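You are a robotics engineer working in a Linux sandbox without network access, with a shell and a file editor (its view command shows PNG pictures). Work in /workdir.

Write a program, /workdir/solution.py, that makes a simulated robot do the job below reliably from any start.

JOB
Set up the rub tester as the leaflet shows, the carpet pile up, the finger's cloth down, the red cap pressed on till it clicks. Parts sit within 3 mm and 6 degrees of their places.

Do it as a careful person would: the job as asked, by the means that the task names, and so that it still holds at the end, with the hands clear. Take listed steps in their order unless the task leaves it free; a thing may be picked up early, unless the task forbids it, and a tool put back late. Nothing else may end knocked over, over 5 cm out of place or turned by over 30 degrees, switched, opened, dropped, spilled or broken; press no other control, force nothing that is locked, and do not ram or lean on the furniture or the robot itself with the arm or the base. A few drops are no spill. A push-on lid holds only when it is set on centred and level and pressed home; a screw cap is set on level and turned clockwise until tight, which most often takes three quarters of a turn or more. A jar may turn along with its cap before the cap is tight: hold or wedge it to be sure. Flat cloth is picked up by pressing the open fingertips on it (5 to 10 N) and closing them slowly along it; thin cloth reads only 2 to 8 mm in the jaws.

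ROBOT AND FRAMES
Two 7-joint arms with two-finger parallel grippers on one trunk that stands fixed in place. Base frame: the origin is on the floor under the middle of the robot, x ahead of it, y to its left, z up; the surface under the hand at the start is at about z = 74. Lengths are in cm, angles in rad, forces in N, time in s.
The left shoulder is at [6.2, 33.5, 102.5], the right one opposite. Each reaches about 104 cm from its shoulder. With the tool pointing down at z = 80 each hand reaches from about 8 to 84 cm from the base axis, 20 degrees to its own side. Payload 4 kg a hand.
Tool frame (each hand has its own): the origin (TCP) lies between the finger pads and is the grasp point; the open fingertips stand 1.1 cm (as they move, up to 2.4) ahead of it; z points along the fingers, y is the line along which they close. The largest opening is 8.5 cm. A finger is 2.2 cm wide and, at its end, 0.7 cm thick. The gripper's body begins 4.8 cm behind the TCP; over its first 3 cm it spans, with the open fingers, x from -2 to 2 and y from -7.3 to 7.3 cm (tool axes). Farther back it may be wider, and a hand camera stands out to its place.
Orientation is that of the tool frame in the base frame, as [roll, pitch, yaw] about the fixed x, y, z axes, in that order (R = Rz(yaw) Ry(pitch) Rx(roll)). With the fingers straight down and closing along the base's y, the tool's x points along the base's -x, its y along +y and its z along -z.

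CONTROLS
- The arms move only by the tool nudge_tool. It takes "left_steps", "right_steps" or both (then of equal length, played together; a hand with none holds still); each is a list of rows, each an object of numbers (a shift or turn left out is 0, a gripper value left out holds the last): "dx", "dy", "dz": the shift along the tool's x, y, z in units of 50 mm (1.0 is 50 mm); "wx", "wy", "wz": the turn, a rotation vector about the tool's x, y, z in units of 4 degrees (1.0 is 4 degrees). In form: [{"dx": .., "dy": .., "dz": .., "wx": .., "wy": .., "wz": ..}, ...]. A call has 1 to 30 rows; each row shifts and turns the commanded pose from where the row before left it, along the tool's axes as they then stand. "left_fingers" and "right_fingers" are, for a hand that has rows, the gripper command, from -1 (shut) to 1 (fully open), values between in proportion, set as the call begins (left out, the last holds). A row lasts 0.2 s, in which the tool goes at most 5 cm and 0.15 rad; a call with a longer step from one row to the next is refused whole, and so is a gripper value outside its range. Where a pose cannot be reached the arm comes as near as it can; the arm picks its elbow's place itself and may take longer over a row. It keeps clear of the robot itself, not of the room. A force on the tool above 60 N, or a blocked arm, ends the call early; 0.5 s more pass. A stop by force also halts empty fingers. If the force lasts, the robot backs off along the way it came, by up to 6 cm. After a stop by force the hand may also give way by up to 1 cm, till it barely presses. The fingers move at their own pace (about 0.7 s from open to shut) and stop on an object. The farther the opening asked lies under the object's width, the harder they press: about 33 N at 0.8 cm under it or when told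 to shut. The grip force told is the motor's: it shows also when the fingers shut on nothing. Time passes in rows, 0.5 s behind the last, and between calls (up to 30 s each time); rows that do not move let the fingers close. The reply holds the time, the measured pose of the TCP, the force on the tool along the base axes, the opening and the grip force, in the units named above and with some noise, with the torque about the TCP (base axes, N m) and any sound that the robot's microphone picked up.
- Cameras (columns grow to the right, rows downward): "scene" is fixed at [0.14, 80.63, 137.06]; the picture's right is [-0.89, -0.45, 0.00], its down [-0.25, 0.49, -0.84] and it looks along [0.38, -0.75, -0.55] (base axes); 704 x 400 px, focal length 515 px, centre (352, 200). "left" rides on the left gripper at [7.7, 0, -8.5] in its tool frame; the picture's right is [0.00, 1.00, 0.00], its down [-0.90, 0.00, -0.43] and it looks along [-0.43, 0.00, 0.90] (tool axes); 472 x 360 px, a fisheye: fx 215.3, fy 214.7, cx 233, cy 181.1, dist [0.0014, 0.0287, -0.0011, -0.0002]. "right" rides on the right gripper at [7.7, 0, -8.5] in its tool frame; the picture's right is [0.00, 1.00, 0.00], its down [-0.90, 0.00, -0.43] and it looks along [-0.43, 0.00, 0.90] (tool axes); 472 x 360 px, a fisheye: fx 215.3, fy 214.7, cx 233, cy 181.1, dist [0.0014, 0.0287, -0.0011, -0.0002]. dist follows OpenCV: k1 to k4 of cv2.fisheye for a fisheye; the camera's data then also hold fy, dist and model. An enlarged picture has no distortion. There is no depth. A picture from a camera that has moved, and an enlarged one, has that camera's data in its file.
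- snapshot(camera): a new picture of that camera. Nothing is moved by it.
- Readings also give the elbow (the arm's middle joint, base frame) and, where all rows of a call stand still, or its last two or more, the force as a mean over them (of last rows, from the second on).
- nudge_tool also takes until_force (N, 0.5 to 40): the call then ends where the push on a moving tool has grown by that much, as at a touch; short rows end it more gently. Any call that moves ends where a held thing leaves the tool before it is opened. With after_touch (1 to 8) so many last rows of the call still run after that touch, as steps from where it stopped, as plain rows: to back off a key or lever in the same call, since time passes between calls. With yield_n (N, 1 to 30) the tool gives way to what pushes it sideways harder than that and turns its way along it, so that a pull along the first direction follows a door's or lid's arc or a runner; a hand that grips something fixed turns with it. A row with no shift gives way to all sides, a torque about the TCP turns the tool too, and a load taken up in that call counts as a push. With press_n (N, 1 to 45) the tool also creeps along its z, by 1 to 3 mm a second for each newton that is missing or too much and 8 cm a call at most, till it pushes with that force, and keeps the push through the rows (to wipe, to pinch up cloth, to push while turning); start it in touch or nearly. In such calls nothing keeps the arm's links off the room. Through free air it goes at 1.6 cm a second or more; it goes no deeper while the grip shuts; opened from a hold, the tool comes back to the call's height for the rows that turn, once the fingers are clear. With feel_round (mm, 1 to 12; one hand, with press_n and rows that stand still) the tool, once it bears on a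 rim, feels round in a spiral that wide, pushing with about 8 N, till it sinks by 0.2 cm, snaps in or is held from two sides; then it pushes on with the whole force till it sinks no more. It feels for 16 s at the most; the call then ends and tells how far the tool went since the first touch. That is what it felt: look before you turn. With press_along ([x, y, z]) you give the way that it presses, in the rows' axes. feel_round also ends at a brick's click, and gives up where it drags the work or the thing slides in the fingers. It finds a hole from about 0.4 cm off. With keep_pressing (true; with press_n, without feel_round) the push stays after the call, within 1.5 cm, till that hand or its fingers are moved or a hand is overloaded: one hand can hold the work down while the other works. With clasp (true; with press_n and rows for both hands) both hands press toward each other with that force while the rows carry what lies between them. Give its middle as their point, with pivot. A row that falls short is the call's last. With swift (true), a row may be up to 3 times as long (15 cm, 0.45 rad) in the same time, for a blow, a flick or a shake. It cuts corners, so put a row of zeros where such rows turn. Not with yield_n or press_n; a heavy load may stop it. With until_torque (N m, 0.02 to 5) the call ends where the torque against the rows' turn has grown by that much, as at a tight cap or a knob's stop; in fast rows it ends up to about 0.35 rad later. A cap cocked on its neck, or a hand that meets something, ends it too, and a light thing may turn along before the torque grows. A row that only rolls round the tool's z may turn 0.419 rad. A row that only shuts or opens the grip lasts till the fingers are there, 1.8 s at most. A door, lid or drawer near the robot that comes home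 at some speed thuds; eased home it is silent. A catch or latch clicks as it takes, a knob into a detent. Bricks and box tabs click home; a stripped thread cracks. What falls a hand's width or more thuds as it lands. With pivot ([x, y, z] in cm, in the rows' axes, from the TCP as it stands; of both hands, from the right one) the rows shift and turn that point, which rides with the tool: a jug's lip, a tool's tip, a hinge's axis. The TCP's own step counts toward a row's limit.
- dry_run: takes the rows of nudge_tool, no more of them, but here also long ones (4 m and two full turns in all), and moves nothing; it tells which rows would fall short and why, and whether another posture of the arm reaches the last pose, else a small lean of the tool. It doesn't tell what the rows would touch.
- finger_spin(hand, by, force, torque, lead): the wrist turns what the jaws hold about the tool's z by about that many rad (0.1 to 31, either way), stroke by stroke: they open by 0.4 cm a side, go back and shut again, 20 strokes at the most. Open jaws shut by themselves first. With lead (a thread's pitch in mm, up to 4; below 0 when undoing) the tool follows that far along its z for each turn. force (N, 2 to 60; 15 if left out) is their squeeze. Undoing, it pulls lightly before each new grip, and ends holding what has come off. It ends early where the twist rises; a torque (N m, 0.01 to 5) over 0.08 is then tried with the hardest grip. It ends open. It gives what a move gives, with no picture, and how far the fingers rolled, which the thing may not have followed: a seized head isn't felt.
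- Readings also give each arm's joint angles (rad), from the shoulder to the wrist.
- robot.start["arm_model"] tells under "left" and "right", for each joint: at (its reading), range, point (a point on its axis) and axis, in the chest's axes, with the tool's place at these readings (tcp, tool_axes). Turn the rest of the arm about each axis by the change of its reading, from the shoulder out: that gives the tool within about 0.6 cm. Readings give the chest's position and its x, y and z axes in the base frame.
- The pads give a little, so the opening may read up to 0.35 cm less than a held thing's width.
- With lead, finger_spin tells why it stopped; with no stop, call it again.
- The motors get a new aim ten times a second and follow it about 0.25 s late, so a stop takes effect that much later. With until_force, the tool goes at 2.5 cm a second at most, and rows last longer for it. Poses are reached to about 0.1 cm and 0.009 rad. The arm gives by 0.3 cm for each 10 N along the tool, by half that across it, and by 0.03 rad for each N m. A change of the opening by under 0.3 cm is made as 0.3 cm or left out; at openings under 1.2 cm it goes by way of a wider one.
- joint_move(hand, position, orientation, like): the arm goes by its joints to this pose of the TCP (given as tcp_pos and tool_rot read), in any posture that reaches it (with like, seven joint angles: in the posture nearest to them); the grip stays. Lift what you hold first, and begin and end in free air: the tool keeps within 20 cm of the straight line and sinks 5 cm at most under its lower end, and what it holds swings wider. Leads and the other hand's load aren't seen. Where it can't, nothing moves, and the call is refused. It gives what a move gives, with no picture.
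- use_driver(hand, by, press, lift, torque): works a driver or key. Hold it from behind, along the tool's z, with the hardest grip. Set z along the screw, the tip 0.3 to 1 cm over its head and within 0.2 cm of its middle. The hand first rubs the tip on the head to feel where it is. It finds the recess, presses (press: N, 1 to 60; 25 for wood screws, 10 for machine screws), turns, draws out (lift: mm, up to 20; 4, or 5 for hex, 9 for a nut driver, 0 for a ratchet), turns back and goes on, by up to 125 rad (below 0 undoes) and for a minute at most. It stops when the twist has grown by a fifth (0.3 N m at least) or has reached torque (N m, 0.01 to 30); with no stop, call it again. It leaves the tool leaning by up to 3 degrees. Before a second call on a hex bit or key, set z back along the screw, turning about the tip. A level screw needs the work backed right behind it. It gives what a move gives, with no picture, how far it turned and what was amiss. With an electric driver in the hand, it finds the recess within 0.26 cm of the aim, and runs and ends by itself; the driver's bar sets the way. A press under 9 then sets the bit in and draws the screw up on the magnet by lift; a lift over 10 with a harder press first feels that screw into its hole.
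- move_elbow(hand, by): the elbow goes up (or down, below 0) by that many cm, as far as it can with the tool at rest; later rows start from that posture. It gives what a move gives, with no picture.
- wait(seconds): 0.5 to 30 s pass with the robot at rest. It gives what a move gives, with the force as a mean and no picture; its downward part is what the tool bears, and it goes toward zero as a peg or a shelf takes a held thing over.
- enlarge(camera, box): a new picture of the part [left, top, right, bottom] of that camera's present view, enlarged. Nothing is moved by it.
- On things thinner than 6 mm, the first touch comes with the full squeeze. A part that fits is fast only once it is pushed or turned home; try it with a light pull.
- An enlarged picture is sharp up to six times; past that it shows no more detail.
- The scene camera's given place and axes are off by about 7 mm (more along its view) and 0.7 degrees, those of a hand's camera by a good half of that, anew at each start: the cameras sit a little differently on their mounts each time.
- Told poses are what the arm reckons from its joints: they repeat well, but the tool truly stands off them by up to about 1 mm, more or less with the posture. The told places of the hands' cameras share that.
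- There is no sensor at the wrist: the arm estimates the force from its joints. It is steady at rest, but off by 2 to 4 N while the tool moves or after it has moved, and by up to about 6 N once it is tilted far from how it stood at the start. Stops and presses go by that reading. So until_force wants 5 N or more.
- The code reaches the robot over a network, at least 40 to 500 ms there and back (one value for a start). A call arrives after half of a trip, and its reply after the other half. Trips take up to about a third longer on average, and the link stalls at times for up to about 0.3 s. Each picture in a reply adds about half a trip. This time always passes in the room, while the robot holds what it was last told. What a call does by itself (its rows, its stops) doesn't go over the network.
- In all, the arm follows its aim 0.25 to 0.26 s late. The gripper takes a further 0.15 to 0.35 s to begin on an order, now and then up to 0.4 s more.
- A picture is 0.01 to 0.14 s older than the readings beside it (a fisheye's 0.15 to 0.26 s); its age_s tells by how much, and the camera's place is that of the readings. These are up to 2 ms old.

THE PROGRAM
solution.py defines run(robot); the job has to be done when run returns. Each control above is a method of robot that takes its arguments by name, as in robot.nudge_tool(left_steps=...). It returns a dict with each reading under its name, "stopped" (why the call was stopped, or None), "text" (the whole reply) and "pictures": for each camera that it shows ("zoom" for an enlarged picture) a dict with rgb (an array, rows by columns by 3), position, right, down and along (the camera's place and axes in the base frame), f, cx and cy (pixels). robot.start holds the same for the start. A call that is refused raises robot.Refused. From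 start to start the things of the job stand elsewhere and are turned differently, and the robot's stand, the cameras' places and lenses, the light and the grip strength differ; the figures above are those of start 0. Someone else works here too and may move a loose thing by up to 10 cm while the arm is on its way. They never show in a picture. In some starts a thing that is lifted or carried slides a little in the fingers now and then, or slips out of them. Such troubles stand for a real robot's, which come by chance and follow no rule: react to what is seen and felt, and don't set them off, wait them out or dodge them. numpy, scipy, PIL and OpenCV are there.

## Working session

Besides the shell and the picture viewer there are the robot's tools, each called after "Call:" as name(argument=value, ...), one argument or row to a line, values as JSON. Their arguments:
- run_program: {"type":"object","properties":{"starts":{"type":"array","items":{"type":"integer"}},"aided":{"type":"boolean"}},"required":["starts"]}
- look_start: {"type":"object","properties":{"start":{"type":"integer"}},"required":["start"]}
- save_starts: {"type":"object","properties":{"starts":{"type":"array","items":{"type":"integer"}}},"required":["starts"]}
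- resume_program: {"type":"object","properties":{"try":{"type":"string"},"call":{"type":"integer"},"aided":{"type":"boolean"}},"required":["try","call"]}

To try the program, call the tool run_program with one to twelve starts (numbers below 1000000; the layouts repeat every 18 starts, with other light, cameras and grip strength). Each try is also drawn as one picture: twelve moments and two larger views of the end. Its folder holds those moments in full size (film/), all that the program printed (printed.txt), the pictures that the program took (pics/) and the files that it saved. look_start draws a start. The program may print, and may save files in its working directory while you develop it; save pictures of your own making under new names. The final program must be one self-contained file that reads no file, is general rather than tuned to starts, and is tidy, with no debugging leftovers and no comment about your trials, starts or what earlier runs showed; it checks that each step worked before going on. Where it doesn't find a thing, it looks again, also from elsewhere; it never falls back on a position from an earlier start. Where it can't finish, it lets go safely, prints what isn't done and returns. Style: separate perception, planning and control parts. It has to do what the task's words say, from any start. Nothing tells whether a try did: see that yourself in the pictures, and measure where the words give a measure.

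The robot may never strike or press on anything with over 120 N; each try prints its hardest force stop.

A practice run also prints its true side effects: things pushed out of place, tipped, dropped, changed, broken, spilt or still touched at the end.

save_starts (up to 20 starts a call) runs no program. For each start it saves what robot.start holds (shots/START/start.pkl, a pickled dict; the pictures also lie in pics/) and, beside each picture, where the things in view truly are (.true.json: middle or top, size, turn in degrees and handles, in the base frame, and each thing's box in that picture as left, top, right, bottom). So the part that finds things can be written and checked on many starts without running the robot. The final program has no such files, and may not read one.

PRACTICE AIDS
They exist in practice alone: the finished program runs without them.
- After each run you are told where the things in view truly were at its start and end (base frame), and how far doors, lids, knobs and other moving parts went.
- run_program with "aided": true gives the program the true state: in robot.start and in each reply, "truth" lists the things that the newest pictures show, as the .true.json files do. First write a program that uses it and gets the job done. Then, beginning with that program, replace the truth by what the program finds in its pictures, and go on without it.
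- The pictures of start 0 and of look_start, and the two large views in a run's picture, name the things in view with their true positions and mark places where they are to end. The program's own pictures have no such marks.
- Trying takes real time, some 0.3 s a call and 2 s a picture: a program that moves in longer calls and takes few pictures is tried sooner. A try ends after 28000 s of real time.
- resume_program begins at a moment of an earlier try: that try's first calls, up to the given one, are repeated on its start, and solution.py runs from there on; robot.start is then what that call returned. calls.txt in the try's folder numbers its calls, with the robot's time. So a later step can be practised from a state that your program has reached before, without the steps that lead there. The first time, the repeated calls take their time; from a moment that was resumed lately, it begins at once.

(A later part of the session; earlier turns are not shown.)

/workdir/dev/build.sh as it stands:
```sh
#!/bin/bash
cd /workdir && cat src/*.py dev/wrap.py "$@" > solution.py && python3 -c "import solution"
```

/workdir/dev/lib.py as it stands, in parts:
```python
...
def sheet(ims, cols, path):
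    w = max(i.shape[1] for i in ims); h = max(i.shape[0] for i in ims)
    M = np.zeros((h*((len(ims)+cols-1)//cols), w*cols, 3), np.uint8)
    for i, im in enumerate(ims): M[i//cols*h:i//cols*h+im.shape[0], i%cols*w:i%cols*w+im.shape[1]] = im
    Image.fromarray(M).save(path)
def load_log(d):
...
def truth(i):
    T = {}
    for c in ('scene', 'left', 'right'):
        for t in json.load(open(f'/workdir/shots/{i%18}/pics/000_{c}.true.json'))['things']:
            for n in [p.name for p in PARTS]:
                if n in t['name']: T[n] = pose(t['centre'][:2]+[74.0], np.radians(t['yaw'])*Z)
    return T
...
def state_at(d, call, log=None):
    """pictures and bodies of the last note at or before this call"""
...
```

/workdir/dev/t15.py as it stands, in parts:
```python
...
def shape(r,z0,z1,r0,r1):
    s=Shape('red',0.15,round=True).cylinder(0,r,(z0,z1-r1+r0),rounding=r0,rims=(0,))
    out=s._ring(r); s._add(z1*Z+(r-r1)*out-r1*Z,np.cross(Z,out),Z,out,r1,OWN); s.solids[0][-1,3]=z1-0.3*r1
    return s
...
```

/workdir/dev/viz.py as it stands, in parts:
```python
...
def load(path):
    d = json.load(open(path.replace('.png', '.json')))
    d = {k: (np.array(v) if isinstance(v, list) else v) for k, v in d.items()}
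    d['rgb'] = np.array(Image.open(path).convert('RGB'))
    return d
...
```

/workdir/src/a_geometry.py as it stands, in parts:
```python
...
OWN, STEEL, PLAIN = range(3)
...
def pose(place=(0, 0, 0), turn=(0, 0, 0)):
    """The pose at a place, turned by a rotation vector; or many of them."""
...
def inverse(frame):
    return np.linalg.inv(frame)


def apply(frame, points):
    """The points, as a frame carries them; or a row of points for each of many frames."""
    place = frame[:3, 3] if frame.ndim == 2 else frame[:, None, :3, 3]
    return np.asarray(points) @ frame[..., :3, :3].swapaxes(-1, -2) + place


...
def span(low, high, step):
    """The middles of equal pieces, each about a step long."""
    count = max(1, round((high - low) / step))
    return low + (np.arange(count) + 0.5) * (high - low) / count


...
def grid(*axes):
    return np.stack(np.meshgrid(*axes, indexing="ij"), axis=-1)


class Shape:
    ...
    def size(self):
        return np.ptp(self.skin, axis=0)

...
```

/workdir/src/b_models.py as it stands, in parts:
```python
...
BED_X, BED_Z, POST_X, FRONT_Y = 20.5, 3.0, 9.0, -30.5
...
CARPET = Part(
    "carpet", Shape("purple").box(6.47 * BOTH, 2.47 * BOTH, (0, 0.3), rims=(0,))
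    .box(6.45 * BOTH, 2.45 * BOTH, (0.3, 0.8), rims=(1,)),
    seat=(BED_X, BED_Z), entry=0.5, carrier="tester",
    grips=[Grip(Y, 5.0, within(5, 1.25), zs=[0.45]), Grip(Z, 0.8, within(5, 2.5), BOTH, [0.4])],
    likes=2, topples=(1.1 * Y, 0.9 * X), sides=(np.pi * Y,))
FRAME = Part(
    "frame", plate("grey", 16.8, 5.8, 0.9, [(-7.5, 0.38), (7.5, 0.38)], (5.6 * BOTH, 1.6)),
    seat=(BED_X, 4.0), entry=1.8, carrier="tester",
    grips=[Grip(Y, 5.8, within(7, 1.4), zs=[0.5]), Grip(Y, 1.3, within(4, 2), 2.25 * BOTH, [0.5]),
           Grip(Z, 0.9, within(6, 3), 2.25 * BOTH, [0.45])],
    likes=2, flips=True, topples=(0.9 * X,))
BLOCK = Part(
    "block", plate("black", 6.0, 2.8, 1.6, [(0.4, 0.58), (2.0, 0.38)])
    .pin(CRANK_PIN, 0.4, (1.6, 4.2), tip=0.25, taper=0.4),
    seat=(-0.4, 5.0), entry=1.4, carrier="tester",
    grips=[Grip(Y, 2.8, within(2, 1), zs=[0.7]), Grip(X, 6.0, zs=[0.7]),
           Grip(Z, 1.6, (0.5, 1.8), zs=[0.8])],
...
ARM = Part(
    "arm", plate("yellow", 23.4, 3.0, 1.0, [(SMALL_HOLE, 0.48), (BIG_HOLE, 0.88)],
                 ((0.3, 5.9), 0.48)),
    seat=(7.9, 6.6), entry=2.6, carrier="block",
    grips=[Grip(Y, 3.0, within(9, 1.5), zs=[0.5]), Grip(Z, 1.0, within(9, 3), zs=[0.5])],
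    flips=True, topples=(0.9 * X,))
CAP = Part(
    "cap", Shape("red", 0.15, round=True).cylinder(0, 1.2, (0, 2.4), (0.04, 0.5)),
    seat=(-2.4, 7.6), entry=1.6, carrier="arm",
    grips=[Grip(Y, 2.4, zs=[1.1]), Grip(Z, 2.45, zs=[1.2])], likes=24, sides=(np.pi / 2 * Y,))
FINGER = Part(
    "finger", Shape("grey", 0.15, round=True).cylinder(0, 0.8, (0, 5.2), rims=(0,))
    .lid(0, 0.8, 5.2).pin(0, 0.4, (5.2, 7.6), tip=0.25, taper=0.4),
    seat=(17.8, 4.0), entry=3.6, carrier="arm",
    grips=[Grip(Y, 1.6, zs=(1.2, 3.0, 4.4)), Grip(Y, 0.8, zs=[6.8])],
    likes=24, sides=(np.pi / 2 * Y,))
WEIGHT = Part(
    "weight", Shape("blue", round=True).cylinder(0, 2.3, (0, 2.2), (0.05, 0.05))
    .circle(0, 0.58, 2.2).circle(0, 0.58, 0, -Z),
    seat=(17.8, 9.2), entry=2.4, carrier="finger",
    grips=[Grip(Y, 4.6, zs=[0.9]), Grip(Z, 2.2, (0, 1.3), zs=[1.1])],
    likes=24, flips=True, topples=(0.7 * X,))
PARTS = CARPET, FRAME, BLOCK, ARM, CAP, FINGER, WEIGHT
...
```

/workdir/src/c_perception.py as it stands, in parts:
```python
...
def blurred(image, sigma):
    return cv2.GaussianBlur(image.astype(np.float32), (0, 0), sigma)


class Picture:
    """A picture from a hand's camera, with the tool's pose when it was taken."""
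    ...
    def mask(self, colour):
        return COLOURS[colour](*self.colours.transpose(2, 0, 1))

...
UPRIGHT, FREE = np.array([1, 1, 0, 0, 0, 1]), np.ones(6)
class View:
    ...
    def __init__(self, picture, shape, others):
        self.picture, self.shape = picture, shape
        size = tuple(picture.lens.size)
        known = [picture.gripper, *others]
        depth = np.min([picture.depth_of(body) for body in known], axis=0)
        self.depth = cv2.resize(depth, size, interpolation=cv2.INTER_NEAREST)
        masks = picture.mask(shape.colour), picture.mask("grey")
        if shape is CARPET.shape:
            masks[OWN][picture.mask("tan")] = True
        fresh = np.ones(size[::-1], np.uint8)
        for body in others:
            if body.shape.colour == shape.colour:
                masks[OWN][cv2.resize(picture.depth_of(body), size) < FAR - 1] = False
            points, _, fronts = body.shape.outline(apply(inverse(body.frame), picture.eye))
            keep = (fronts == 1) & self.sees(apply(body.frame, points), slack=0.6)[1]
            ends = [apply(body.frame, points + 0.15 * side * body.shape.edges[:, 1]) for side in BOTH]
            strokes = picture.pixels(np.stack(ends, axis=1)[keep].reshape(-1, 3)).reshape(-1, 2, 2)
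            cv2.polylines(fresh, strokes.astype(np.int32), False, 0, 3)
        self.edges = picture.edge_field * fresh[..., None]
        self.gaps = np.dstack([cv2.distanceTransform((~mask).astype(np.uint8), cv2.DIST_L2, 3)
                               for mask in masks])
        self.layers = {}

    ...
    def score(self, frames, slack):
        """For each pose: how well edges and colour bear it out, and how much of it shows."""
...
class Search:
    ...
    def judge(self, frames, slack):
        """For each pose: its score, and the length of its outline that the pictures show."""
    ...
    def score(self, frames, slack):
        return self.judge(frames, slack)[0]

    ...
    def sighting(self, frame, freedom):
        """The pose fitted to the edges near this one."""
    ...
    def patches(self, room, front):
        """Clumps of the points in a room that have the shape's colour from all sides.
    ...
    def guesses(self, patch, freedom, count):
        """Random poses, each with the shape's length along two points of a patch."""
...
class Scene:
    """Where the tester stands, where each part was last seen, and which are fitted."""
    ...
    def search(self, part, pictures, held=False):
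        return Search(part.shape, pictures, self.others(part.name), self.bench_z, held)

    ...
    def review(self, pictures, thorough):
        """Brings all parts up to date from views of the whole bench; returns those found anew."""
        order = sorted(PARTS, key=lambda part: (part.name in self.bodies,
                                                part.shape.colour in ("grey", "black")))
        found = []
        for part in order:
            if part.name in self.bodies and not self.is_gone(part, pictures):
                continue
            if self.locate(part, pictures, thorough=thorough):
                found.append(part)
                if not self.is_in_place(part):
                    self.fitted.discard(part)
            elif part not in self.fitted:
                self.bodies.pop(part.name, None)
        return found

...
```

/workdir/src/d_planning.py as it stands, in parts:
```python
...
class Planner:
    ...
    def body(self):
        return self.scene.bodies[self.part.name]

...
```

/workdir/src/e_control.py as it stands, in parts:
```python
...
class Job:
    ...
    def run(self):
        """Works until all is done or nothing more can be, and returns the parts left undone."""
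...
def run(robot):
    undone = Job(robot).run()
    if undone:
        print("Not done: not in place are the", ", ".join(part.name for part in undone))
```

```bash
cd /workdir && cat src/e_control.py
```

```text
# ======================================================================================
# Control
# ======================================================================================

class Setback(Exception):
    """A step didn't go as planned."""


class Hand:
    """One arm with its gripper and camera."""

    def __init__(self, robot, side):
        self.robot, self.side = robot, side
        shoulder = robot.start["arm_model"][side]["point"][1]
        self.reach = Reach(np.add(robot.start["chest position"], shoulder))
        self.heard = ""
        self._read(robot.start)
        self.camera = Camera(robot.start["pictures"][side], self.tool)

    def _read(self, reply):
        turn = Rotation.from_euler("xyz", reply[f"{self.side}_tool_rot"]).as_rotvec()
        self.tool = pose(reply[f"{self.side}_tcp_pos"], turn)
        self.opening = reply[f"{self.side}_opening"]
        self.force = np.array(reply[f"{self.side}_wrist_force"])
        self.holds = reply[f"{self.side}_grip_force"] > 5 and self.opening > 0.4
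        self.heard += f" {reply.get('heard', '')}"
        self.resting = False
        return reply

    def _rows(self, poses):
        changes = [inverse(last) @ here for last, here in zip([self.tool, *poses], poses)]
        return [dict(zip(("dx", "dy", "dz", "wx", "wy", "wz"),
                         np.r_[change[:3, 3] / 5, np.degrees(turn_of(change)) / 4].tolist()))
                for change in changes]

    def _lines(self, goals, *steps):
        return [here for start, goal in zip([self.tool, *goals], goals)
                for here in self.reach.line(start, goal, *steps)]

    def reaches(self, goals):
        """Whether the arm could go through these poses from where it is."""
        rows = self._rows(self._lines(goals, 20.0, 0.8))
        reply = self.robot.dry_run(**{f"{self.side}_steps": rows})
        return f"{self.side} hand would fall short" not in reply

    def play(self, poses, opening=None, **options):
        """Goes through poses until they end or it is stopped, and tells what stopped it."""
        if opening is not None:
            options[f"{self.side}_fingers"] = float(np.clip(2 * opening / FULL_OPENING - 1, -1, 1))
        rows = self._rows(poses)
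        for first in range(0, len(rows), 30):
            options[f"{self.side}_steps"] = rows[first:first + 30]
            if stopped := self._read(self.robot.nudge_tool(**options))["stopped"]:
                return stopped
        return None

    def move(self, *goals, step=3.0, **options):
        """Goes straight from pose to pose through free air."""
        if stopped := self.play(self._lines(goals, step), **options):
            raise Setback(stopped)
        error = inverse(self.tool) @ goals[-1]
        if np.linalg.norm(error[:3, 3]) > 1.5 or np.linalg.norm(turn_of(error)) > 0.15:
            raise Setback("the arm fell short")

    def unwind(self, goal):
        """Goes to a pose by its joints, into the posture with the elbow up and the wrist free."""
        roll = {"left": -1.5, "right": 1.5}[self.side]
        angles = Rotation.from_matrix(goal[:3, :3]).as_euler("xyz")
        self._read(self.robot.joint_move(
            hand=self.side, position=goal[:3, 3].tolist(), orientation=angles.tolist(),
            like=[0.0, 0.2, 0.0, 1.7, 0.0, 1.3, roll]))

    def feel(self, goal, force, step=0.3):
        """Goes slowly toward a pose, and tells whether a touch stopped it."""
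        stopped = self.play(self._lines([goal], step), until_force=force)
        self.rest()
        return bool(stopped)

    def settle(self, goal):
        """Takes out what friction in the joints leaves of a move's error."""
        for _ in range(4):
            self.rest()
            error = inverse(self.tool) @ goal
            if np.linalg.norm(error[:2, 3]) < 0.035 and np.linalg.norm(turn_of(error)) < 0.004:
                break
            self.move(goal, step=0.5)

    def jaws(self, opening):
        self.play([self.tool] * 4, opening=opening)
        self.rest()

    def rest(self):
        """Waits until the tool and the fingers stand still."""
        for _ in range(4):
            if self.resting:
                break
            before = np.r_[self.tool[:3, 3], self.opening / 3]
            self._read(self.robot.wait(seconds=0.5))
            self.resting = np.linalg.norm(np.r_[self.tool[:3, 3], self.opening / 3] - before) < 0.04

    def snapshot(self):
        self.rest()
        data = self.robot.snapshot(camera=self.side)["pictures"][self.side]
        return Picture(data, self.camera, self.tool, self.opening)

    def enlarge(self, boxes):
        self.rest()
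        return [Picture(self.robot.enlarge(camera=self.side, box=box)["pictures"]["zoom"],
                        self.camera, self.tool, self.opening) for box in boxes]

    def look(self, *bodies, margin=1.0):
        """Enlarged pictures of these bodies and what is right around them."""
        self.rest()
        points = np.concatenate([body.skin[::3] + margin * way
                                 for body in bodies for way in around(4)])
        return self.enlarge(self.camera.boxes(self.tool, points))


class Job:
    """Finds the parts and fits them to the tester, one after the other."""

    BENCH_Z = 74.0
    SEATED = 0.28
    # Passes over the bench: the hand's yaw, and the places from which it looks.
    PASSES = ((-np.pi / 2, [(42, 34), (42, 10), (42, -14)]),
              (np.pi / 2, [(52, 6), (52, 30), (52, 54)]),
              (np.pi, [(45, 50), (45, 15), (45, -15)]))

    def __init__(self, robot):
        self.hand, self.idle = Hand(robot, "left"), Hand(robot, "right")
        self.mishaps = (Setback, robot.Refused)
        self.scene = None
        self.troubled = False   # whether the last step failed
        self.carried = None     # the transfer that is under way
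        self.clicked = False    # whether the cap has
        self.doubted = []       # the parts that the last look at the finished tester missed
        self.surveyed = False   # whether nothing was moved since the last survey
        self.steps = self.setbacks = 0  # since a part was last fitted

    def run(self):
        """Works until all is done or nothing more can be, and returns the parts left undone."""
        while self.steps < 20 and self.setbacks < 12:
            self.steps += 1
            try:
                if self.scene is None:
                    self.prepare()
                elif self.troubled:
                    self.recover()
                self.troubled = False
                if self.advance():
                    break
            except self.mishaps as mishap:
                note("SETBACK", mishap, self.hand.tool[:3, 3])
                self.troubled, self.setbacks = True, self.setbacks + 1
        with contextlib.suppress(*self.mishaps):
            self.withdraw()
        fitted = self.scene.fitted if self.scene else ()
        return [part for part in PARTS if part not in fitted or part in self.doubted]

    # ---- moving about ----

    def planner(self, part=None):
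        return Planner(self.scene, self.hand.reach, part)

    def travel(self, goal, opening=FULL_OPENING):
        """Takes the empty hand to a pose, or as near above it as it passes freely."""
        hand, scene = self.hand, self.scene
        if scene is None:
            return hand.move(goal, opening=opening)
        floor = max([scene.bench_z, *(scene.bodies[part.name].top for part in scene.loose)])
        points = np.r_[hand_points(FULL_OPENING), hand_points(0)]
        lifted, *onward = self.planner().passage(hand.tool, goal, points, floor, margin=1.5)
        if lifted[2, 3] > hand.tool[2, 3] + 0.3:
            hand.move(lifted, step=2.0)
        return hand.move(*onward, opening=opening)

    def release(self, width):
        """Opens the jaws a little and draws them off."""
        hand = self.hand
        hand.jaws(min(width + 0.8, FULL_OPENING))
        self.carried = None
        hand.move(hand.tool @ pose(-4 * Z), step=1.0)

    def withdraw(self):
        """Puts back whatever is still held, and raises the hand well clear of the bench."""
        hand, transfer = self.hand, self.carried
        hand.rest()
        if transfer and hand.holds:
            self.carried = None
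            back = transfer.start @ transfer.grasp
            with contextlib.suppress(*self.mishaps):
                self.carry(transfer, back)
                hand.feel(shifted(back, -1.5 * Z), force=6)
        if transfer:
            self.scene.bodies.pop(transfer.part.name, None)
        if hand.tool[2, 3] < self.BENCH_Z + 20:
            self.release(hand.opening)
            hand.move(at_height(hand.tool, self.BENCH_Z + 25), step=2.0)
        self.carried = None

    # ---- looking ----

    def survey(self, passes):
        pictures = []
        for yaw, places in passes:
            for place in places:
                self.travel(hovering((*place, self.BENCH_Z + 25), yaw))
                pictures += self.hand.enlarge([[45, 10, 245, 210], [221, 10, 421, 210]])
        return pictures

    def prepare(self):
        """Parks the other arm, finds the tester, calibrates on it, and finds the parts."""
        self.idle.unwind(hovering((35, -38, 110), -np.pi / 2))
        self.withdraw()
        self.hand.unwind(hovering((42, 34, 106), -np.pi / 2))
        pictures = self.survey(self.PASSES if self.setbacks else self.PASSES[:2])
        tester = find_tester(pictures, self.BENCH_Z)
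        if tester is None:
            raise Setback("the tester isn't to be seen")
        self.scene = Scene(self.calibrate(tester, pictures))
        self.review(pictures, thorough=False)

    def calibrate(self, tester, pictures):
        """Finds how the camera sits on the hand, from the tester's look and its height."""
        hand, yaw, views = self.hand, yaw_of(tester.frame), []
        for x, turn in ((12, np.pi), (13, 0)):
            hand.move(hovering(apply(tester.frame, (x, 0, 15)), yaw + turn))
            views += hand.look(tester)
        tester, support = fit_mount(tester, pictures + views, reach=15)
        note("calibrated", 0.0, support, tester.frame[:3, 3], np.degrees(yaw_of(tester.frame)), hand.camera.mount[:3, 3], [round(refine(tester, [p], np.zeros(6) + 1e-4)[1], 2) for p in views])
        if support < 0.8:
            raise Setback("the tester doesn't look as it should")
        on_bed = hovering(apply(tester.frame, (BED_X, 0, BED_Z + fingertip(2.0))), yaw)
        hand.move(at_height(on_bed, hand.tool[2, 3]), opening=2.0)
        hand.move(shifted(on_bed, 3 * Z))
        if not hand.feel(shifted(on_bed, -3 * Z), force=6, step=0.2):
            raise Setback("the tester's bed isn't where it was seen")
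        note("touch", hand.tool[2, 3] - on_bed[2, 3])
        return shift_mount(hand.camera, hand.tool, tester, (hand.tool[2, 3] - on_bed[2, 3]) * Z)

    def review(self, pictures, thorough):
        """Brings the scene up to date, looking again from elsewhere where that isn't enough."""
        scene = self.scene
        found = scene.review(pictures, thorough)
        if len(scene.bodies) <= len(PARTS):
            found += scene.review(pictures + self.survey(self.PASSES[2:]), thorough)
        for part in found:
            if part in scene.loose and (thorough or not scene.stands(scene.bodies[part.name])):
                self.inspect(part)
        self.surveyed = True

    def inspect(self, part):
        """Looks closely at a part from three sides, to find how exactly it lies."""
        hand, scene, pictures = self.hand, self.scene, []
        body = scene.bodies[part.name]
        for yaw in hand.reach.bearing(body.frame) + np.array([1.2, 3.3, 5.4]):
            tool = hovering((*body.middle[:2], body.top + 8), yaw) @ pose(4 * X)
            if hand.reach.allows(tool):
                self.travel(tool)
                pictures += hand.look(body, margin=2.0)
        if pictures and not scene.locate(part, pictures, near=body.middle):
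            del scene.bodies[part.name]

    def recover(self):
        self.withdraw()
        self.review(self.survey(self.PASSES[:2]), thorough=True)

    def check_loose(self, part):
        """Makes sure that a part lies about where it was seen, and measures it anew."""
        if not self.scene.follow(part, self.hand.look(self.scene.bodies[part.name])):
            del self.scene.bodies[part.name]
            raise Setback(f"the {part.name} isn't where it was seen")

    def check_neighbours(self, part):
        """Makes sure that nothing else in view has been moved."""
        scene, pictures = self.scene, [self.hand.snapshot()]
        gone = [other for other in scene.loose if other is not part and scene.is_gone(other, pictures)]
        note("neighbours")
        if gone and not self.surveyed:
            raise Setback(f"the {gone[0].name} has been moved")

    def check_held(self, transfer, held, *others):
        """The part's pose in the hand, and the pictures that it was measured in."""
        hand, scene, part = self.hand, self.scene, transfer.part
        hand.rest()
        scene.bodies[part.name] = Body(part.shape, hand.tool @ held)
        pictures = hand.look(scene.bodies[part.name], *others)
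        if not (hand.holds and scene.follow_held(part, transfer.grip, pictures)):
            raise Setback(f"the {part.name} isn't in the hand as it was taken")
        return inverse(hand.tool) @ scene.bodies[part.name].frame, pictures

    def check_fitted(self, part):
        """Looks whether a part that was just let go sits where it should."""
        scene = self.scene
        self.travel(at_height(self.hand.tool, scene.bench_z + 14))
        scene.bodies[part.name] = scene.seat_of(part)
        pictures = self.hand.look(scene.bodies[part.name], scene.bodies["tester"])
        if not (scene.align(pictures, part.name) and scene.is_in_place(part)):
            del scene.bodies[part.name]
            raise Setback(f"the {part.name} doesn't sit in its place")
        gone = [other for other in scene.fitted if scene.is_gone(other, pictures)]
        note("fitted", part.name)
        if gone:
            raise Setback(f"the {gone[0].name} has left its place")

    def check_all(self):
        """Looks at the finished tester from both ends."""
        scene, pictures = self.scene, []
        for x, turn in ((8, 0), (14, np.pi)):
            self.travel(hovering(apply(scene.origin, (x, -4, 18)), yaw_of(scene.origin) + turn))
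            pictures += self.hand.look(*scene.bodies.values())
        scene.align(pictures)
        self.doubted = [part for part in PARTS if scene.is_gone(part, pictures)]
        note("final", len(self.doubted))
        if self.doubted:
            raise Setback("the tester doesn't look complete")

    # ---- handling ----

    def advance(self):
        """Takes the next step, and tells whether there is none left."""
        scene = self.scene
        part = next((part for part in PARTS if part not in scene.fitted), None)
        if part is None:
            self.check_all()
            return True
        if part.name not in scene.bodies:
            raise Setback(f"the {part.name} isn't to be seen")
        if scene.is_in_place(part):
            if part is CAP and not self.clicked:
                self.press_cap()
            scene.fitted.add(part)
            self.steps = self.setbacks = 0
            return False
        moving = self.planner(part).blocker() or part
        if moving is CAP and self.clicked:
            return True
        scene.fitted.discard(moving)
        move = self.approach(moving, seats=moving is part)
        self.surveyed = False
        if isinstance(move, Drag):
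            self.drag(move)
        else:
            self.transfer(move)
        return False

    def approach(self, part, seats):
        """Plans a move, and brings the hand over the part, making sure that the plan holds."""
        hand, scene = self.hand, self.scene
        for _ in range(3):
            planned = scene.bodies[part.name]
            moves = self.planner(part).moves(seats, whim=0.3 * (self.steps - 1))
            move = next((move for move in moves if hand.reaches(move.stops)), None)
            if move is None:
                del scene.bodies[part.name]
                raise Setback(f"there is no way to take the {part.name}")
            note("plan", part.name, describe(move, scene))
            self.travel(move.stops[0], getattr(move, "opening", FULL_OPENING))
            self.check_neighbours(part)
            self.check_loose(part)
            if scene.bodies[part.name].offset(planned) < 0.5:
                return move
        raise Setback(f"the {part.name} keeps looking different")

    def transfer(self, transfer):
        hand, scene, part = self.hand, self.scene, transfer.part
        self.take(transfer)
        self.carry(transfer, transfer.target @ transfer.grasp)
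        if transfer.seats:
            self.insert(transfer)
            self.release(transfer.grip.width)
            self.check_fitted(part)
        else:
            self.set_down(transfer)
            self.release(transfer.grip.width)
            scene.bodies[part.name] = Body(part.shape, transfer.target)
            self.inspect(part)

    def take(self, transfer):
        """Grips the part, and notes how it was taken in the transfer."""
        hand, scene, part, grip = self.hand, self.scene, transfer.part, transfer.grip

        def latest():
            frames = likenesses(part, scene.bodies[part.name].frame)
            return frames[np.abs(frames - transfer.start)[:, :3, :3].sum(axis=(1, 2)).argmin()]

        tool = latest() @ transfer.grasp
        above = max(3, scene.bodies[part.name].top + 3.5 - tool[2, 3])
        hand.move(shifted(tool, above * backward(tool)))
        self.check_loose(part)
        start = latest()
        tool = start @ transfer.grasp
        if hand.feel(tool, force=8, step=0.5):
            del scene.bodies[part.name]
            raise Setback("the fingers met something")
        hand.settle(tool)
        self.carried = transfer
        hand.jaws(max(0, grip.width - 1))
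        note("grip", hand.opening, hand.tool[:3, 3] - tool[:3, 3], hand.force)
        error = (inverse(start) @ hand.tool - transfer.grasp)[:3, 3]
        transfer.grasp = shifted(transfer.grasp, error * (1 - grip.axis))
        transfer.start = start
        if not hand.holds or abs(hand.opening - grip.width + 0.15) > 0.4:
            self.release(hand.opening)
            del scene.bodies[part.name]
            raise Setback(f"the jaws missed the {part.name}")

    def carry(self, transfer, goal):
        """Lifts the held part, and takes it over a goal, no higher than it has to."""
        hand, part, held = self.hand, transfer.part, inverse(transfer.grasp)
        self.scene.bodies[part.name] = Body(part.shape, hand.tool @ held)
        planner = self.planner(part)
        if (way := planner.way_out()).any():
            hand.move(shifted(hand.tool, 0.4 * Z), step=0.5)
            hand.feel(shifted(hand.tool, way), force=15, step=0.5)
        points = np.r_[apply(held, part.shape.skin), hand_points(transfer.grip.width)]
        lifted, *onward = planner.passage(hand.tool, goal, points, self.scene.bench_z, margin=1.5)
        hand.move(lifted, step=1.5)
        hand.move(*onward, step=2.5)

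    def set_down(self, transfer):
        """Lowers the held part until the bench bears it."""
        hand, held = self.hand, inverse(transfer.grasp)
        for _ in range(2):
            held, _ = self.check_held(transfer, held)
            goal = transfer.target @ inverse(held)
            if not self.planner(transfer.part).can_put(transfer.grip, shifted(goal, 0.15 * Z)):
                goal = shifted(hand.tool, (goal - hand.tool)[2, 3] * Z)
            hand.move(shifted(goal, 1.2 * Z), step=1.0)
        hand.feel(shifted(goal, -0.8 * Z), force=5, step=0.2)
        note("set down", hand.tool[:3, 3] - goal[:3, 3], hand.force)

    def line_up(self, transfer, held, above):
        """Brings the held part over its seat, measures both, and returns the part's pose in the hand."""
        hand, scene, part = self.hand, self.scene, transfer.part
        goal = scene.seat_of(part).frame @ inverse(held)
        hand.move(shifted(goal, (part.entry + above) * Z), step=1.0)
        held, pictures = self.check_held(transfer, held, scene.bodies["tester"])
        scene.align(pictures, None if part.carrier == "tester" else part.carrier)
        return held

    def insert(self, transfer):
        """Lowers the held part onto its seat, and tries again where it lands too high."""
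        hand, scene, part, held = self.hand, self.scene, transfer.part, inverse(transfer.grasp)
        for attempt in range(4):
            for above in (1.2, 0.5):
                held = self.line_up(transfer, held, above)
            goal = scene.seat_of(part).frame @ inverse(held)
            if not self.planner(part).can_put(transfer.grip, shifted(goal, 0.15 * Z)):
                raise Setback(f"the {part.name} has turned too far in the hand")
            hand.settle(shifted(goal, (part.entry + 0.3) * Z))
            hand.heard = ""
            hand.feel(shifted(goal, -0.8 * Z), force=10, step=0.25)
            note("down", hand.tool[:3, 3] - goal[:3, 3], hand.force, hand.heard)
            if attempt and hand.holds and hand.tool[2, 3] - goal[2, 3] > self.SEATED:
                hand.play([hand.tool] * 5, press_n=8, feel_round=3)
                hand.rest()
                note("felt round", hand.tool[:3, 3] - goal[:3, 3], hand.force)
            if not hand.holds:
                raise Setback(f"the {part.name} left the hand")
            if part is CAP and hand.tool[2, 3] - goal[2, 3] < 0.8:
                hand.feel(shifted(hand.tool, -1.8 * Z), force=32, step=0.2)
                self.clicked = "snap" in hand.heard
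                note("pressed", hand.tool[:3, 3] - goal[:3, 3], hand.force, hand.heard)
            if hand.tool[2, 3] - goal[2, 3] < self.SEATED:
                return
            hand.move(at_height(hand.tool, goal[2, 3] + part.entry + 1.2), step=1.0)
        raise Setback(f"the {part.name} doesn't go home")

    def press_cap(self):
        """Presses the cap, which sits on its pin, home with the shut fingertips."""
        hand, scene = self.hand, self.scene
        top = apply(scene.bodies[CAP.name].frame, CAP.shape.size[2] * Z)
        touch = hovering(top + fingertip(0) * Z, yaw_of(scene.origin))
        self.travel(shifted(touch, 2 * Z), opening=0)
        hand.settle(shifted(touch, 1 * Z))
        hand.heard = ""
        pressed = hand.feel(shifted(touch, -2.5 * Z), force=38, step=0.2)
        home = pressed and hand.tool[2, 3] < touch[2, 3] + 0.1
        self.clicked = "snap" in hand.heard or (home and self.setbacks > 1)
        note("pressed", hand.tool[:3, 3] - touch[:3, 3], hand.force, hand.heard)
        hand.move(shifted(touch, 4 * Z), step=1.0)
        if not self.clicked:
            raise Setback("the cap didn't click")
        self.check_fitted(CAP)

    def drag(self, drag):
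        hand, scene, part = self.hand, self.scene, drag.part
        hand.move(shifted(drag.touch, 2 * Z), opening=0)
        if hand.feel(shifted(drag.touch, -0.8 * Z), force=5, step=0.2):
            hand.play(hand.reach.line(hand.tool, shifted(hand.tool, drag.way), 0.4), press_n=6)
        note("dragged", hand.tool[:3, 3] - drag.touch[:3, 3], hand.force)
        del scene.bodies[part.name]
        self.recover()


def run(robot):
    undone = Job(robot).run()
    if undone:
        print("Not done: not in place are the", ", ".join(part.name for part in undone))
```

```bash
cd /workdir && cat dev/lib.py dev/show.py dev/sum.py dev/h_calib.py dev/t6.py; cat runs/017_start41/notes.txt; cat runs/017_start42/notes.txt
```

```text
import glob, pickle, json, sys, os
from PIL import Image
for f in sorted(glob.glob('/workdir/src/['+os.environ.get('SRC','a-e')+']*.py')):
    exec(compile(open(f).read(), f, 'exec'))
def tool_of(r, hand):
    T = np.eye(4); T[:3,:3] = Rotation.from_euler('xyz', r[hand+'_tool_rot']).as_matrix(); T[:3,3] = r[hand+'_tcp_pos']; return T
def cam_of(c):
    T = np.eye(4); A = np.stack([c['right'],c['down'],c['along']],1); T[:3,:3] = Rotation.from_matrix(A).as_matrix(); T[:3,3] = c['position']; return T
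def overlay(pic, mount, bodies, others=(), scale=2, reach=3):
    im = np.clip(255*((pic.rgb if os.environ.get("RGB","1")=="1" else np.maximum(pic.levels-15,0))/255.)**0.7,0,255).astype(np.uint8)
    im = cv2.resize(im, None, fx=scale, fy=scale, interpolation=cv2.INTER_CUBIC)
    for b in bodies:
        m = match_edges(pic, mount, b, [o for o in list(others)+list(bodies) if o is not b], reach)
        if not len(m.points): continue
        seen = inverse(pic.tool@mount)@b.frame
        px = pic.lens.pixels(apply(seen, m.points)); ms = m.misses(mount, b.frame)
        for p, s, e in zip(px, m.strength, ms):
            col = (0,255,0) if s > .5 and abs(e) < 2 else (255,0,255) if s > .5 else (0,160,255)
            cv2.circle(im, tuple(np.round((p*scale-.5)*16).astype(int)), 18, col, -1, cv2.LINE_AA, 4)
    return im
def sheet(ims, cols, path):
    w = max(i.shape[1] for i in ims); h = max(i.shape[0] for i in ims)
    M = np.zeros((h*((len(ims)+cols-1)//cols), w*cols, 3), np.uint8)
    for i, im in enumerate(ims): M[i//cols*h:i//cols*h+im.shape[0], i%cols*w:i%cols*w+im.shape[1]] = im
    Image.fromarray(M).save(path)
def load_log(d):
    log = pickle.load(open(d+'/log.pkl', 'rb'))
    fs = sorted(glob.glob(d+'/pics/*.png'))
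    first = {f.split('_')[-1][:-4]: f for f in fs if os.path.basename(f).startswith('000')}
    rest = iter([f for f in fs if not os.path.basename(f).startswith('000')])
    for n, k, r in log:
        for c, p in r['pictures'].items():
            p['file'] = first[c] if n == 'start' else next(rest)
            p['rgb'] = np.array(Image.open(p['file']).convert('RGB'))
    return log
def pictures_of(log, hand='left'):
    out = []; camera = Camera(log[0][2]['pictures'][hand], tool_of(log[0][2], hand))
    for n, k, r in log:
        if hand+'_tcp_pos' in r: last = r
        if n in ('enlarge', 'snapshot') and k['camera'] == hand:
            c = list(r['pictures'].values())[0]
            p = Picture(c, camera, tool_of(last, hand), last[hand+'_opening']); p.file = c['file']; out.append(p)
    return out
def truth(i):
    T = {}
    for c in ('scene', 'left', 'right'):
        for t in json.load(open(f'/workdir/shots/{i%18}/pics/000_{c}.true.json'))['things']:
            for n in [p.name for p in PARTS]:
                if n in t['name']: T[n] = pose(t['centre'][:2]+[74.0], np.radians(t['yaw'])*Z)
    return T
SHAPES = {p.name: p.shape for p in PARTS}; SHAPES['tester'] = TESTER
_GONE = []
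def note(*a): pass
def state_at(d, call, log=None):
    """pictures and bodies of the last note at or before this call"""
    log = log or load_log(d)
    f = [f for f in pickle.load(open(d+'/fits.pkl', 'rb')) if f['call'] <= call][-1]
    side = log[f['pics'][0][0]][1]['camera']
    camera = Camera(log[0][2]['pictures'][side], tool_of(log[0][2], side)); camera.mount = f['mount']; camera.bench_tint = f['tint']
    pics = [Picture(list(log[i][2]['pictures'].values())[0], camera, tool, op) for i, tool, op in f['pics']]
    return pics, {n: Body(SHAPES[n], fr) for n, fr in f['bodies'].items() if n in SHAPES}
# show.py run call [call...] : overlays of the scene model on the pictures
exec(open('/workdir/dev/lib.py').read())
d = glob.glob('/workdir/runs/'+sys.argv[1]+'*')[0] if not os.path.isdir('/workdir/runs/'+sys.argv[1]) else '/workdir/runs/'+sys.argv[1]
log = load_log(d); ims = []
scale = float(os.environ.get('S', 1.5))
for c in map(int, sys.argv[2:]):
    pics, bodies = state_at(d, c, log)
    for p in pics:
        im = overlay(p, p.camera.mount, [] if os.environ.get('RAW') else list(bodies.values()), scale=scale)
        cv2.putText(im, str(c), (5, 20), 0, 0.7, (255, 255, 0), 2); ims.append(im)
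sheet(ims, int(os.environ.get('C', 2)), '/workdir/pics/a.png')
import sys,re,glob,os
for pat in sys.argv[1:]:
  for f in sorted(glob.glob(f'/workdir/runs/{pat}*/notes.txt')):
    print('==',f.split('/')[-2]); first=None; downs=[]; n=0
    for l in open(f):
        l=l.rstrip(); w=l.split()
        if len(w)<2 or not l.startswith('#'): print(l[:160]); continue
        k=w[1]; l0=re.sub(r' \{.*','',l)
        if k=='touch': first=w[0]
        nums=[list(map(float,x.split())) for x in re.findall(r'\[([-0-9. ]*)\]',l0)]
        if k in('tester','calibrated','neighbours','grip','fitted','measure','touch'): 
            if k=='calibrated' and float(w[3])<0.85: print(l0)
            continue
        if w[0]==first and k in ('locate','at'):
            if k=='locate' and len(w)>5: print(l0)
            continue
        if k=='follow':
            if w[2][0].isdigit(): continue
            if float(w[3])>0.85 and float(w[5])<0.3: continue
        if k=='held' and float(w[3])>0.85 and max(map(abs,nums[0]))<0.2 and max(map(abs,nums[1]))<0.04: continue
        if k=='down' and abs(nums[0][2])<0.28: downs.append(nums[0][2]); continue
        if k=='plan' and 'seat' in l and 'lean [0, 0]' in l: continue
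        if k=='TEXT' and ('heard: snap' in l or 'left the tool' in l): continue
        if k=='pressed' and 'snap' in l: downs.append('snap'); continue
        if k=='cpu': print('downs',*downs,l0,'lines',n); continue
        n+=1
        if n>int(os.environ.get('N',30)): continue
        print(l0.replace('; the commanded pose is now the measured one','').replace('(left hand)','')[:170])
Job.advance = lambda self: True
import os; os.environ['SRC']='a-c'
exec(open('/workdir/dev/drops.py').read().split("if __name__")[0])
import time
sel = list(map(int, sys.argv[1:]))
ims=[]
cases = drop_cases()
for i in sel or range(len(cases)):
    tag, name, pics, bodies, t, f = cases[i]; cases[i]=cases[i] if sel else None
    bodies.pop(name, None)
    o = bodies['tester'].frame; z=o[2,3]
    t0=time.time()
    room = grid(span(o[0,3]-31,o[0,3]+12,0.5), span(o[1,3]-50,o[1,3]+28,0.5), z+span(0,9,0.6)).reshape(-1,3)
    s = Search(SHAPES[name], pics, list(bodies.values()), z)
    t1=time.time()
    r = s.find(room, FREE)
    if r is None: print(i, name, None); continue
    b=r.body; c = apply(b.frame, b.shape.corners.mean(0))
    err = np.linalg.norm(c-t['centre']); dt = np.degrees(tilt_of(b.frame))
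    te = abs(dt-t['tilt'])
    if name in ('frame','arm','weight'): te=min(te, abs(180-dt-t['tilt']))
    ok = err<0.45 and te<8
    print(i, name, 'OK ' if ok else 'BAD', f"err {err:.2f} tilt {dt:.0f}/{t['tilt']} yaw {np.degrees(yaw_of(b.frame)):.0f}/{t['yaw']} sup {r.support:.2f} score {r.score:.1f} gap {b.gap(bodies.values()):.2f} low {b.skin[:,2].min()-z:.2f} t {t1-t0:.1f} {time.time()-t1:.1f}", flush=True)
    if not ok or sel:
        c=np.array(t['centre'])
        for half in (pics[:2], pics[2:]):
            p = min(half, key=lambda p: np.linalg.norm(p.pixels(c)-236))
            k = 150/(p.scale_at(c)*(max(t['size'])/2+2))
            im = cv2.getRectSubPix(overlay(p, p.camera.mount, [b], list(bodies.values()), scale=k), (300, 300), tuple(map(float, p.pixels(c)*k)))
            cv2.putText(im, str(i)+name, (5, 15), 0, 0.45, (255, 255, 0), 1); ims.append(im)
if ims: sheet(ims, 4, '/workdir/pics/a.png')
#30 tester 0.55 0.92 [68.54 26.86 73.91]
#40 calibrated 0.00 0.95 [68.53 26.96 73.91] -89.97 [7.15 -0.09 -7.31] [0.98, 0.96, 0.96, 0.98]
#44 touch 0.08
#44 locate carpet 0.50 -71/198 0.80 -75/126 0.83 70/222
#44    at [-4.06 -26.61 4.03] [-0.03 -1.00 -0.02]
#44 locate arm 0.99 233/376
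#44    at [-4.88 -24.72 0.50] [0.00 0.00 1.00]
#44 locate cap 0.97 48/61
#44    at [-3.79 -19.39 1.12] [0.00 0.00 1.00]
#44 locate weight 0.99 65/93
#44    at [10.15 -9.97 1.10] [0.00 0.00 1.00]
#44 locate frame 0.95 302/382
#44    at [28.34 -21.30 0.45] [0.00 0.00 1.00]
#44 locate block 0.92 76/178
#44    at [-9.48 -12.12 0.80] [0.00 0.00 1.00]
#44 locate finger 0.94 31/97
#44    at [16.00 -10.34 2.56] [0.00 0.00 1.00]
#55 locate carpet 0.07 -30/65 0.00 0/0 0.58 -4/110
#59 cpu 48.21
#31 tester 0.77 0.93 [68.49 32.17 73.91]
#40 calibrated 0.00 0.95 [68.53 32.16 73.91] -89.86 [7.76 -0.12 -8.55] [0.99, 0.97, 0.92, 0.99]
#44 touch 0.08
#44 locate carpet 0.49 -70/189 0.86 -78/126 1.00 73/104
#44    at [38.92 -6.73 0.50] [-0.00 0.02 1.00]
#44 locate arm 1.00 405/400
#44    at [-5.11 -21.74 0.50] [0.00 0.00 1.00]
#44 locate cap 0.96 57/70
#44    at [13.36 -26.10 1.12] [0.00 0.00 1.00]
#44 locate weight 1.00 96/120
#44    at [18.88 -20.83 1.10] [0.00 0.00 1.00]
#44 locate frame 0.98 337/364
#44    at [36.31 -21.56 0.45] [0.00 0.00 1.00]
#44 locate block 0.99 132/213
#44    at [12.21 -14.26 0.80] [0.00 0.00 1.00]
#44 locate finger 0.88 22/94 0.19 -34/76 0.70 20/95
#44    at [1.05 -9.16 2.56] [0.00 0.00 1.00]
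#48 cpu 50.69
```

```bash
cd /workdir && cat > dev/t20.py <<'EOF'
exec(open('/workdir/dev/lib.py').read())
d='/workdir/runs/'+sys.argv[1]; call=int(sys.argv[2])
log=load_log(d)
pics,bodies=state_at(d,call,log)
print(len(pics), bodies.keys())
ims=[]
for p in pics:
    im=p.rgb.copy()
    m=p.mask('purple'); t=p.mask('tan')
    im[m]=(255,0,255); im[t]=(255,128,0)
    ims.append(cv2.resize(np.hstack([p.rgb,im]),None,fx=0.55,fy=0.55,interpolation=cv2.INTER_AREA))
sheet(ims,3,'/workdir/pics/a.png')
EOF
python3 dev/t20.py 017_start41 44
```

```text
12 dict_keys(['tester', 'carpet', 'arm', 'cap', 'weight', 'frame', 'block', 'finger'])
```

View /workdir/pics/a.png

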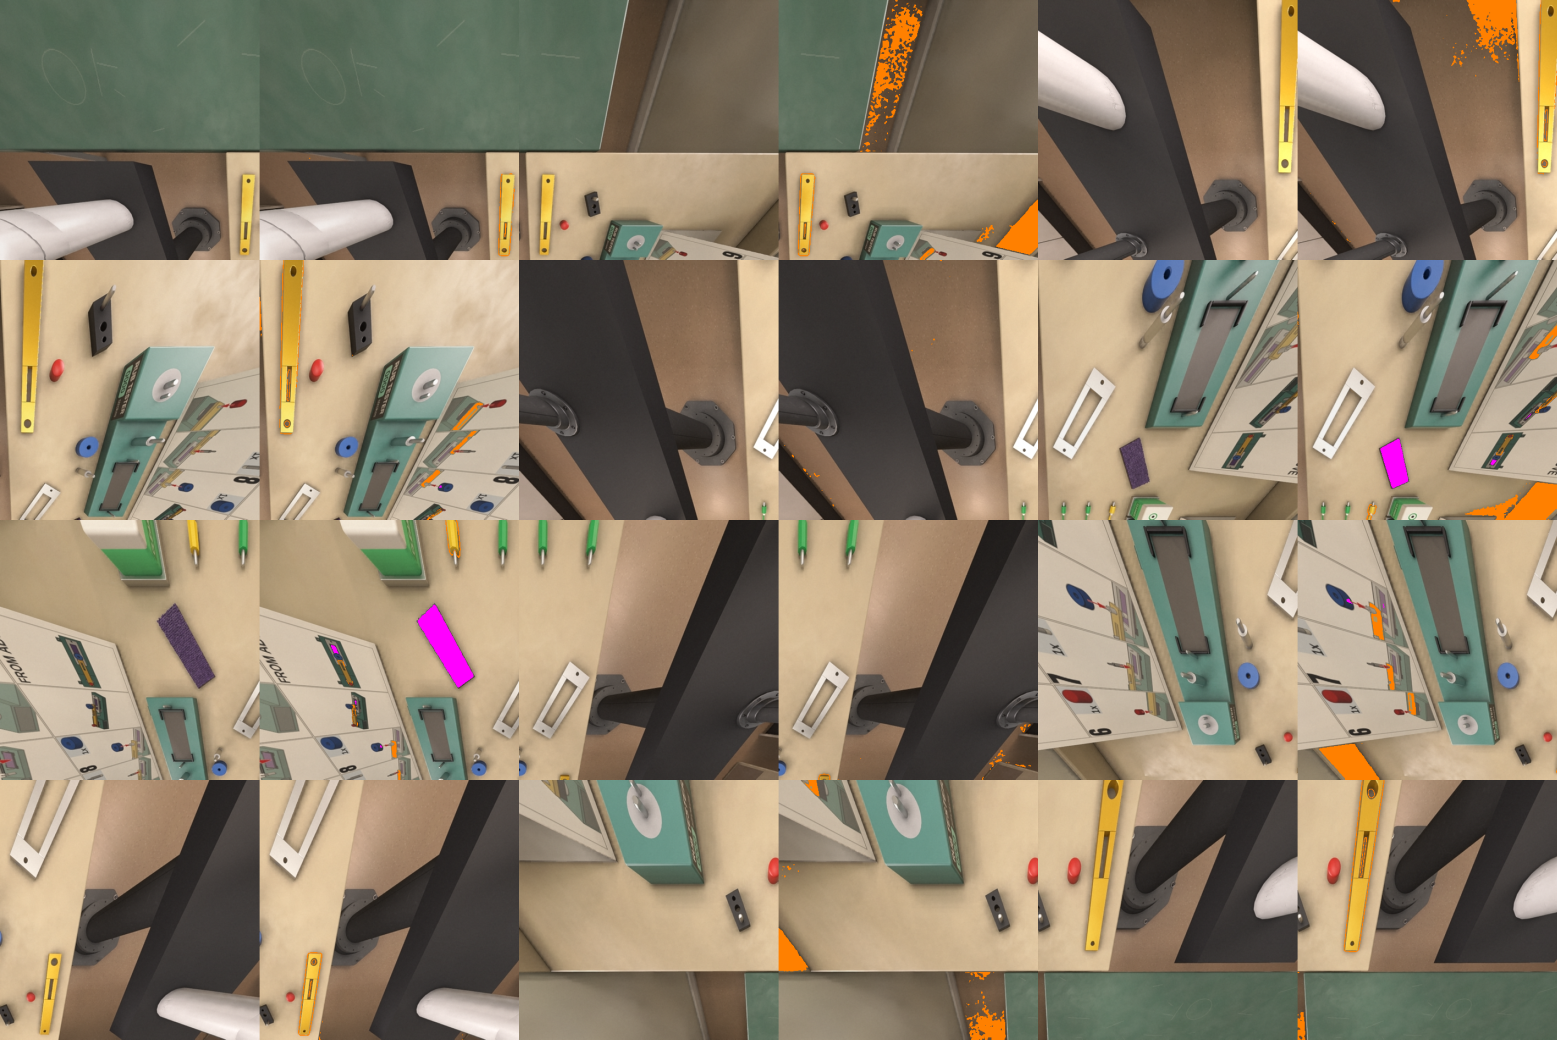

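```bash
cd /workdir && cat > dev/t21.py <<'EOF'
exec(open('/workdir/dev/lib.py').read())
d='/workdir/runs/'+sys.argv[1]; call=int(sys.argv[2])
log=load_log(d)
pics,bodies=state_at(d,call,log)
sc=Scene(bodies['tester'])
part=CARPET
s=sc.search(part,pics); front=apply(sc.origin, FRONT_Y*Y)[0]
room = apply(sc.origin, grid(span(-28, 49, 0.5), span(FRONT_Y, 12, 0.5), span(0, 12, 0.6)).reshape(-1, 3))
h=(room[:,2]-sc.bench_z)/part.shape.size[2]
r=room[(h>0)&(h<1)]
print(len(r), np.unique(r[:,2].round(2)))
P=s.patches(r,front)
for p in P:
    g=s.guesses(p,UPRIGHT,300)
    print(len(p), apply(inverse(sc.origin),p.mean(0)).round(1), s.score(g,0.6).max().round(1))
T=pose((63.2,-11.8,sc.bench_z),np.radians(-60)*Z)
print(s.judge(T[None],0.6), s.judge(T[None],0.12)); x=s.sighting(T,UPRIGHT); print(x.support,x.score,x.shown, x.body.frame)
for v in s.views: print(v.score(T[None],0.6).ravel(), end=' ')
EOF
python3 dev/t21.py 017_start41 44
```

```text
13090 [74.29]
94 [ -7.8 -25.1   0.3] 91.9
45 [  3.6 -25.    0.3] 51.6
269 [38.9 -5.2  0.3] 84.4
3 [-24.1  -7.2   0.3] 3.2
[[96.47267207]
 [74.        ]] [[64.0841061]
 [75.       ]]
1.0 63.87413455658948 75.0 [[  0.49304509   0.87000376   0.          63.19870132]
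 [ -0.87000376   0.49304509   0.         -11.87587041]
 [  0.           0.           1.          74.02317699]
 [  0.           0.           0.           1.        ]]
[0. 0.] [0. 0.] [0. 0.] [0. 0.] [0. 0.] [46.15947428 37.        ] [50.31319779 37.        ] [0. 0.] [0. 0.] [0. 0.] [0. 0.] [0. 0.] 
```

```bash
cd /workdir && python3 - <<'EOF'
import re
p='src/c_perception.py'; s=open(p).read()
s=s.replace('''            masks[OWN][picture.mask("tan")] = True
''','''            masks[OWN][blurred(picture.mask("tan"), 3) > 0.6] = True
''')
s=s.replace('''        order = sorted(PARTS, key=lambda part: (part.name in self.bodies,
                                                part.shape.colour in ("grey", "black")))
''','''        plainest_last = ARM, CAP, WEIGHT, CARPET, FRAME, BLOCK, FINGER
        order = sorted(plainest_last, key=lambda part: part.name in self.bodies)
''')
open(p,'w').write(s)
EOF
python3 dev/t21.py 017_start41 44 | head -8
cat > dev/t22.py <<'EOF'
# replay the first survey of runs: t22.py run...
exec(open('/workdir/dev/lib.py').read())
import time
for r in sys.argv[1:]:
    d='/workdir/runs/'+r
    log=load_log(d)
    f=[f for f in pickle.load(open(d+'/fits.pkl','rb')) if f['what'].startswith('locate')][0]
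    pics,bodies=state_at(d,f['call'],log)
    if len(pics)<12:
        side='left'; camera=pics[0].camera
        pics=[Picture(list(log[i][2]['pictures'].values())[0], camera, tool, op) for i,tool,op in f['pics']]
    out=[]
    def note(*a):
        if a[0]=='locate': out.append(a[1][:3]+' '+' | '.join(str(x) for x in a[2:]))
    sc=Scene(bodies['tester']); t=time.time()
    sc.review(pics,False)
    T=truth(int(r.split('start')[1]))
    errs={n:round(float(np.linalg.norm((sc.bodies[n].frame-T[n])[:2,3])),1) if n in sc.bodies and n in T else None for n in [p.name for p in PARTS]}
    print(r, f'{time.time()-t:.0f}s', [e for e in errs.values()], '; '.join(out), flush=True)
EOF
python3 dev/t22.py 017_start41 017_start42 017_start43 017_start44 & python3 dev/t22.py 017_start45 017_start46 017_start47 017_start3; wait
```

```text
13090 [74.29]
248 [38.5 -5.5  0.3] 89.6
21 [44.3 -2.2  0.3] 12.9
[[96.47267207]
 [74.        ]] [[64.0841061]
 [75.       ]]
1.0 63.87413455658948 75.0 [[  0.49304509   0.87000376   0.          63.19870132]
 [ -0.87000376   0.49304509   0.         -11.87587041]
017_start41 19s [0.1, 0.1, 0.1, 0.1, 0.1, 0.0, 0.1] arm 0.99 356/436; cap 0.96 48/62; wei 0.99 66/94; car 1.00 64/75; fra 0.95 302/382; blo 0.92 77/178; fin 0.95 31/97
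017_start45 34s [0.0, 0.1, 0.1, 0.0, 0.1, 0.0, 0.1] arm 0.98 447/454; cap 1.00 54/65; wei 0.99 85/107; car 1.00 153/167; fra 0.96 266/268; blo 0.97 81/167; fin 0.89 25/94 | 0.22 -40/92 | 0.62 28/83
017_start42 32s [0.2, 0.2, 0.1, 0.1, 0.1, 0.1, 0.1] arm 1.00 405/400; cap 0.96 57/70; wei 0.99 96/120; car 1.00 71/104; fra 0.98 337/364; blo 0.99 132/213; fin 0.88 22/94 | 0.19 -34/76 | 0.73 18/76
017_start46 18s [0.0, 0.1, 0.0, 0.1, 0.1, 0.0, 0.1] arm 0.99 271/342; cap 0.94 39/66; wei 0.95 100/128; car 1.00 80/96; fra 0.92 258/312; blo 0.96 91/207; fin 0.95 52/115
017_start43 20s [0.0, 0.1, 0.0, 0.1, 0.0, 0.0, 0.0] arm 0.99 332/448; cap 0.98 50/60; wei 0.99 90/126; car 1.00 82/124; fra 0.97 277/344; blo 0.94 97/201; fin 0.94 53/141
017_start47 20s [0.0, 0.1, 0.1, 0.1, 0.1, 0.0, 0.0] arm 1.00 341/336; cap 1.00 49/62; wei 1.00 89/124; car 1.00 134/164; fra 0.99 369/412; blo 0.95 88/195; fin 0.94 64/114
017_start44 23s [0.1, 0.0, 0.1, 0.0, 0.0, 0.0, 0.1] arm 1.00 304/345; cap 1.00 50/62; wei 0.92 92/125; car 1.00 146/180; fra 0.97 286/348; blo 0.94 85/207; fin 0.94 47/126
017_start3 24s [0.0, 0.0, 0.0, 0.1, 0.1, 0.1, 0.0] arm 1.00 257/312; cap 1.00 59/75; wei 0.98 42/51; car 1.00 133/170; fra 0.95 356/423; blo 0.99 99/156; fin 0.95 52/115
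```

```bash
cd /workdir && dev/build.sh
```

```text
(no output)
```

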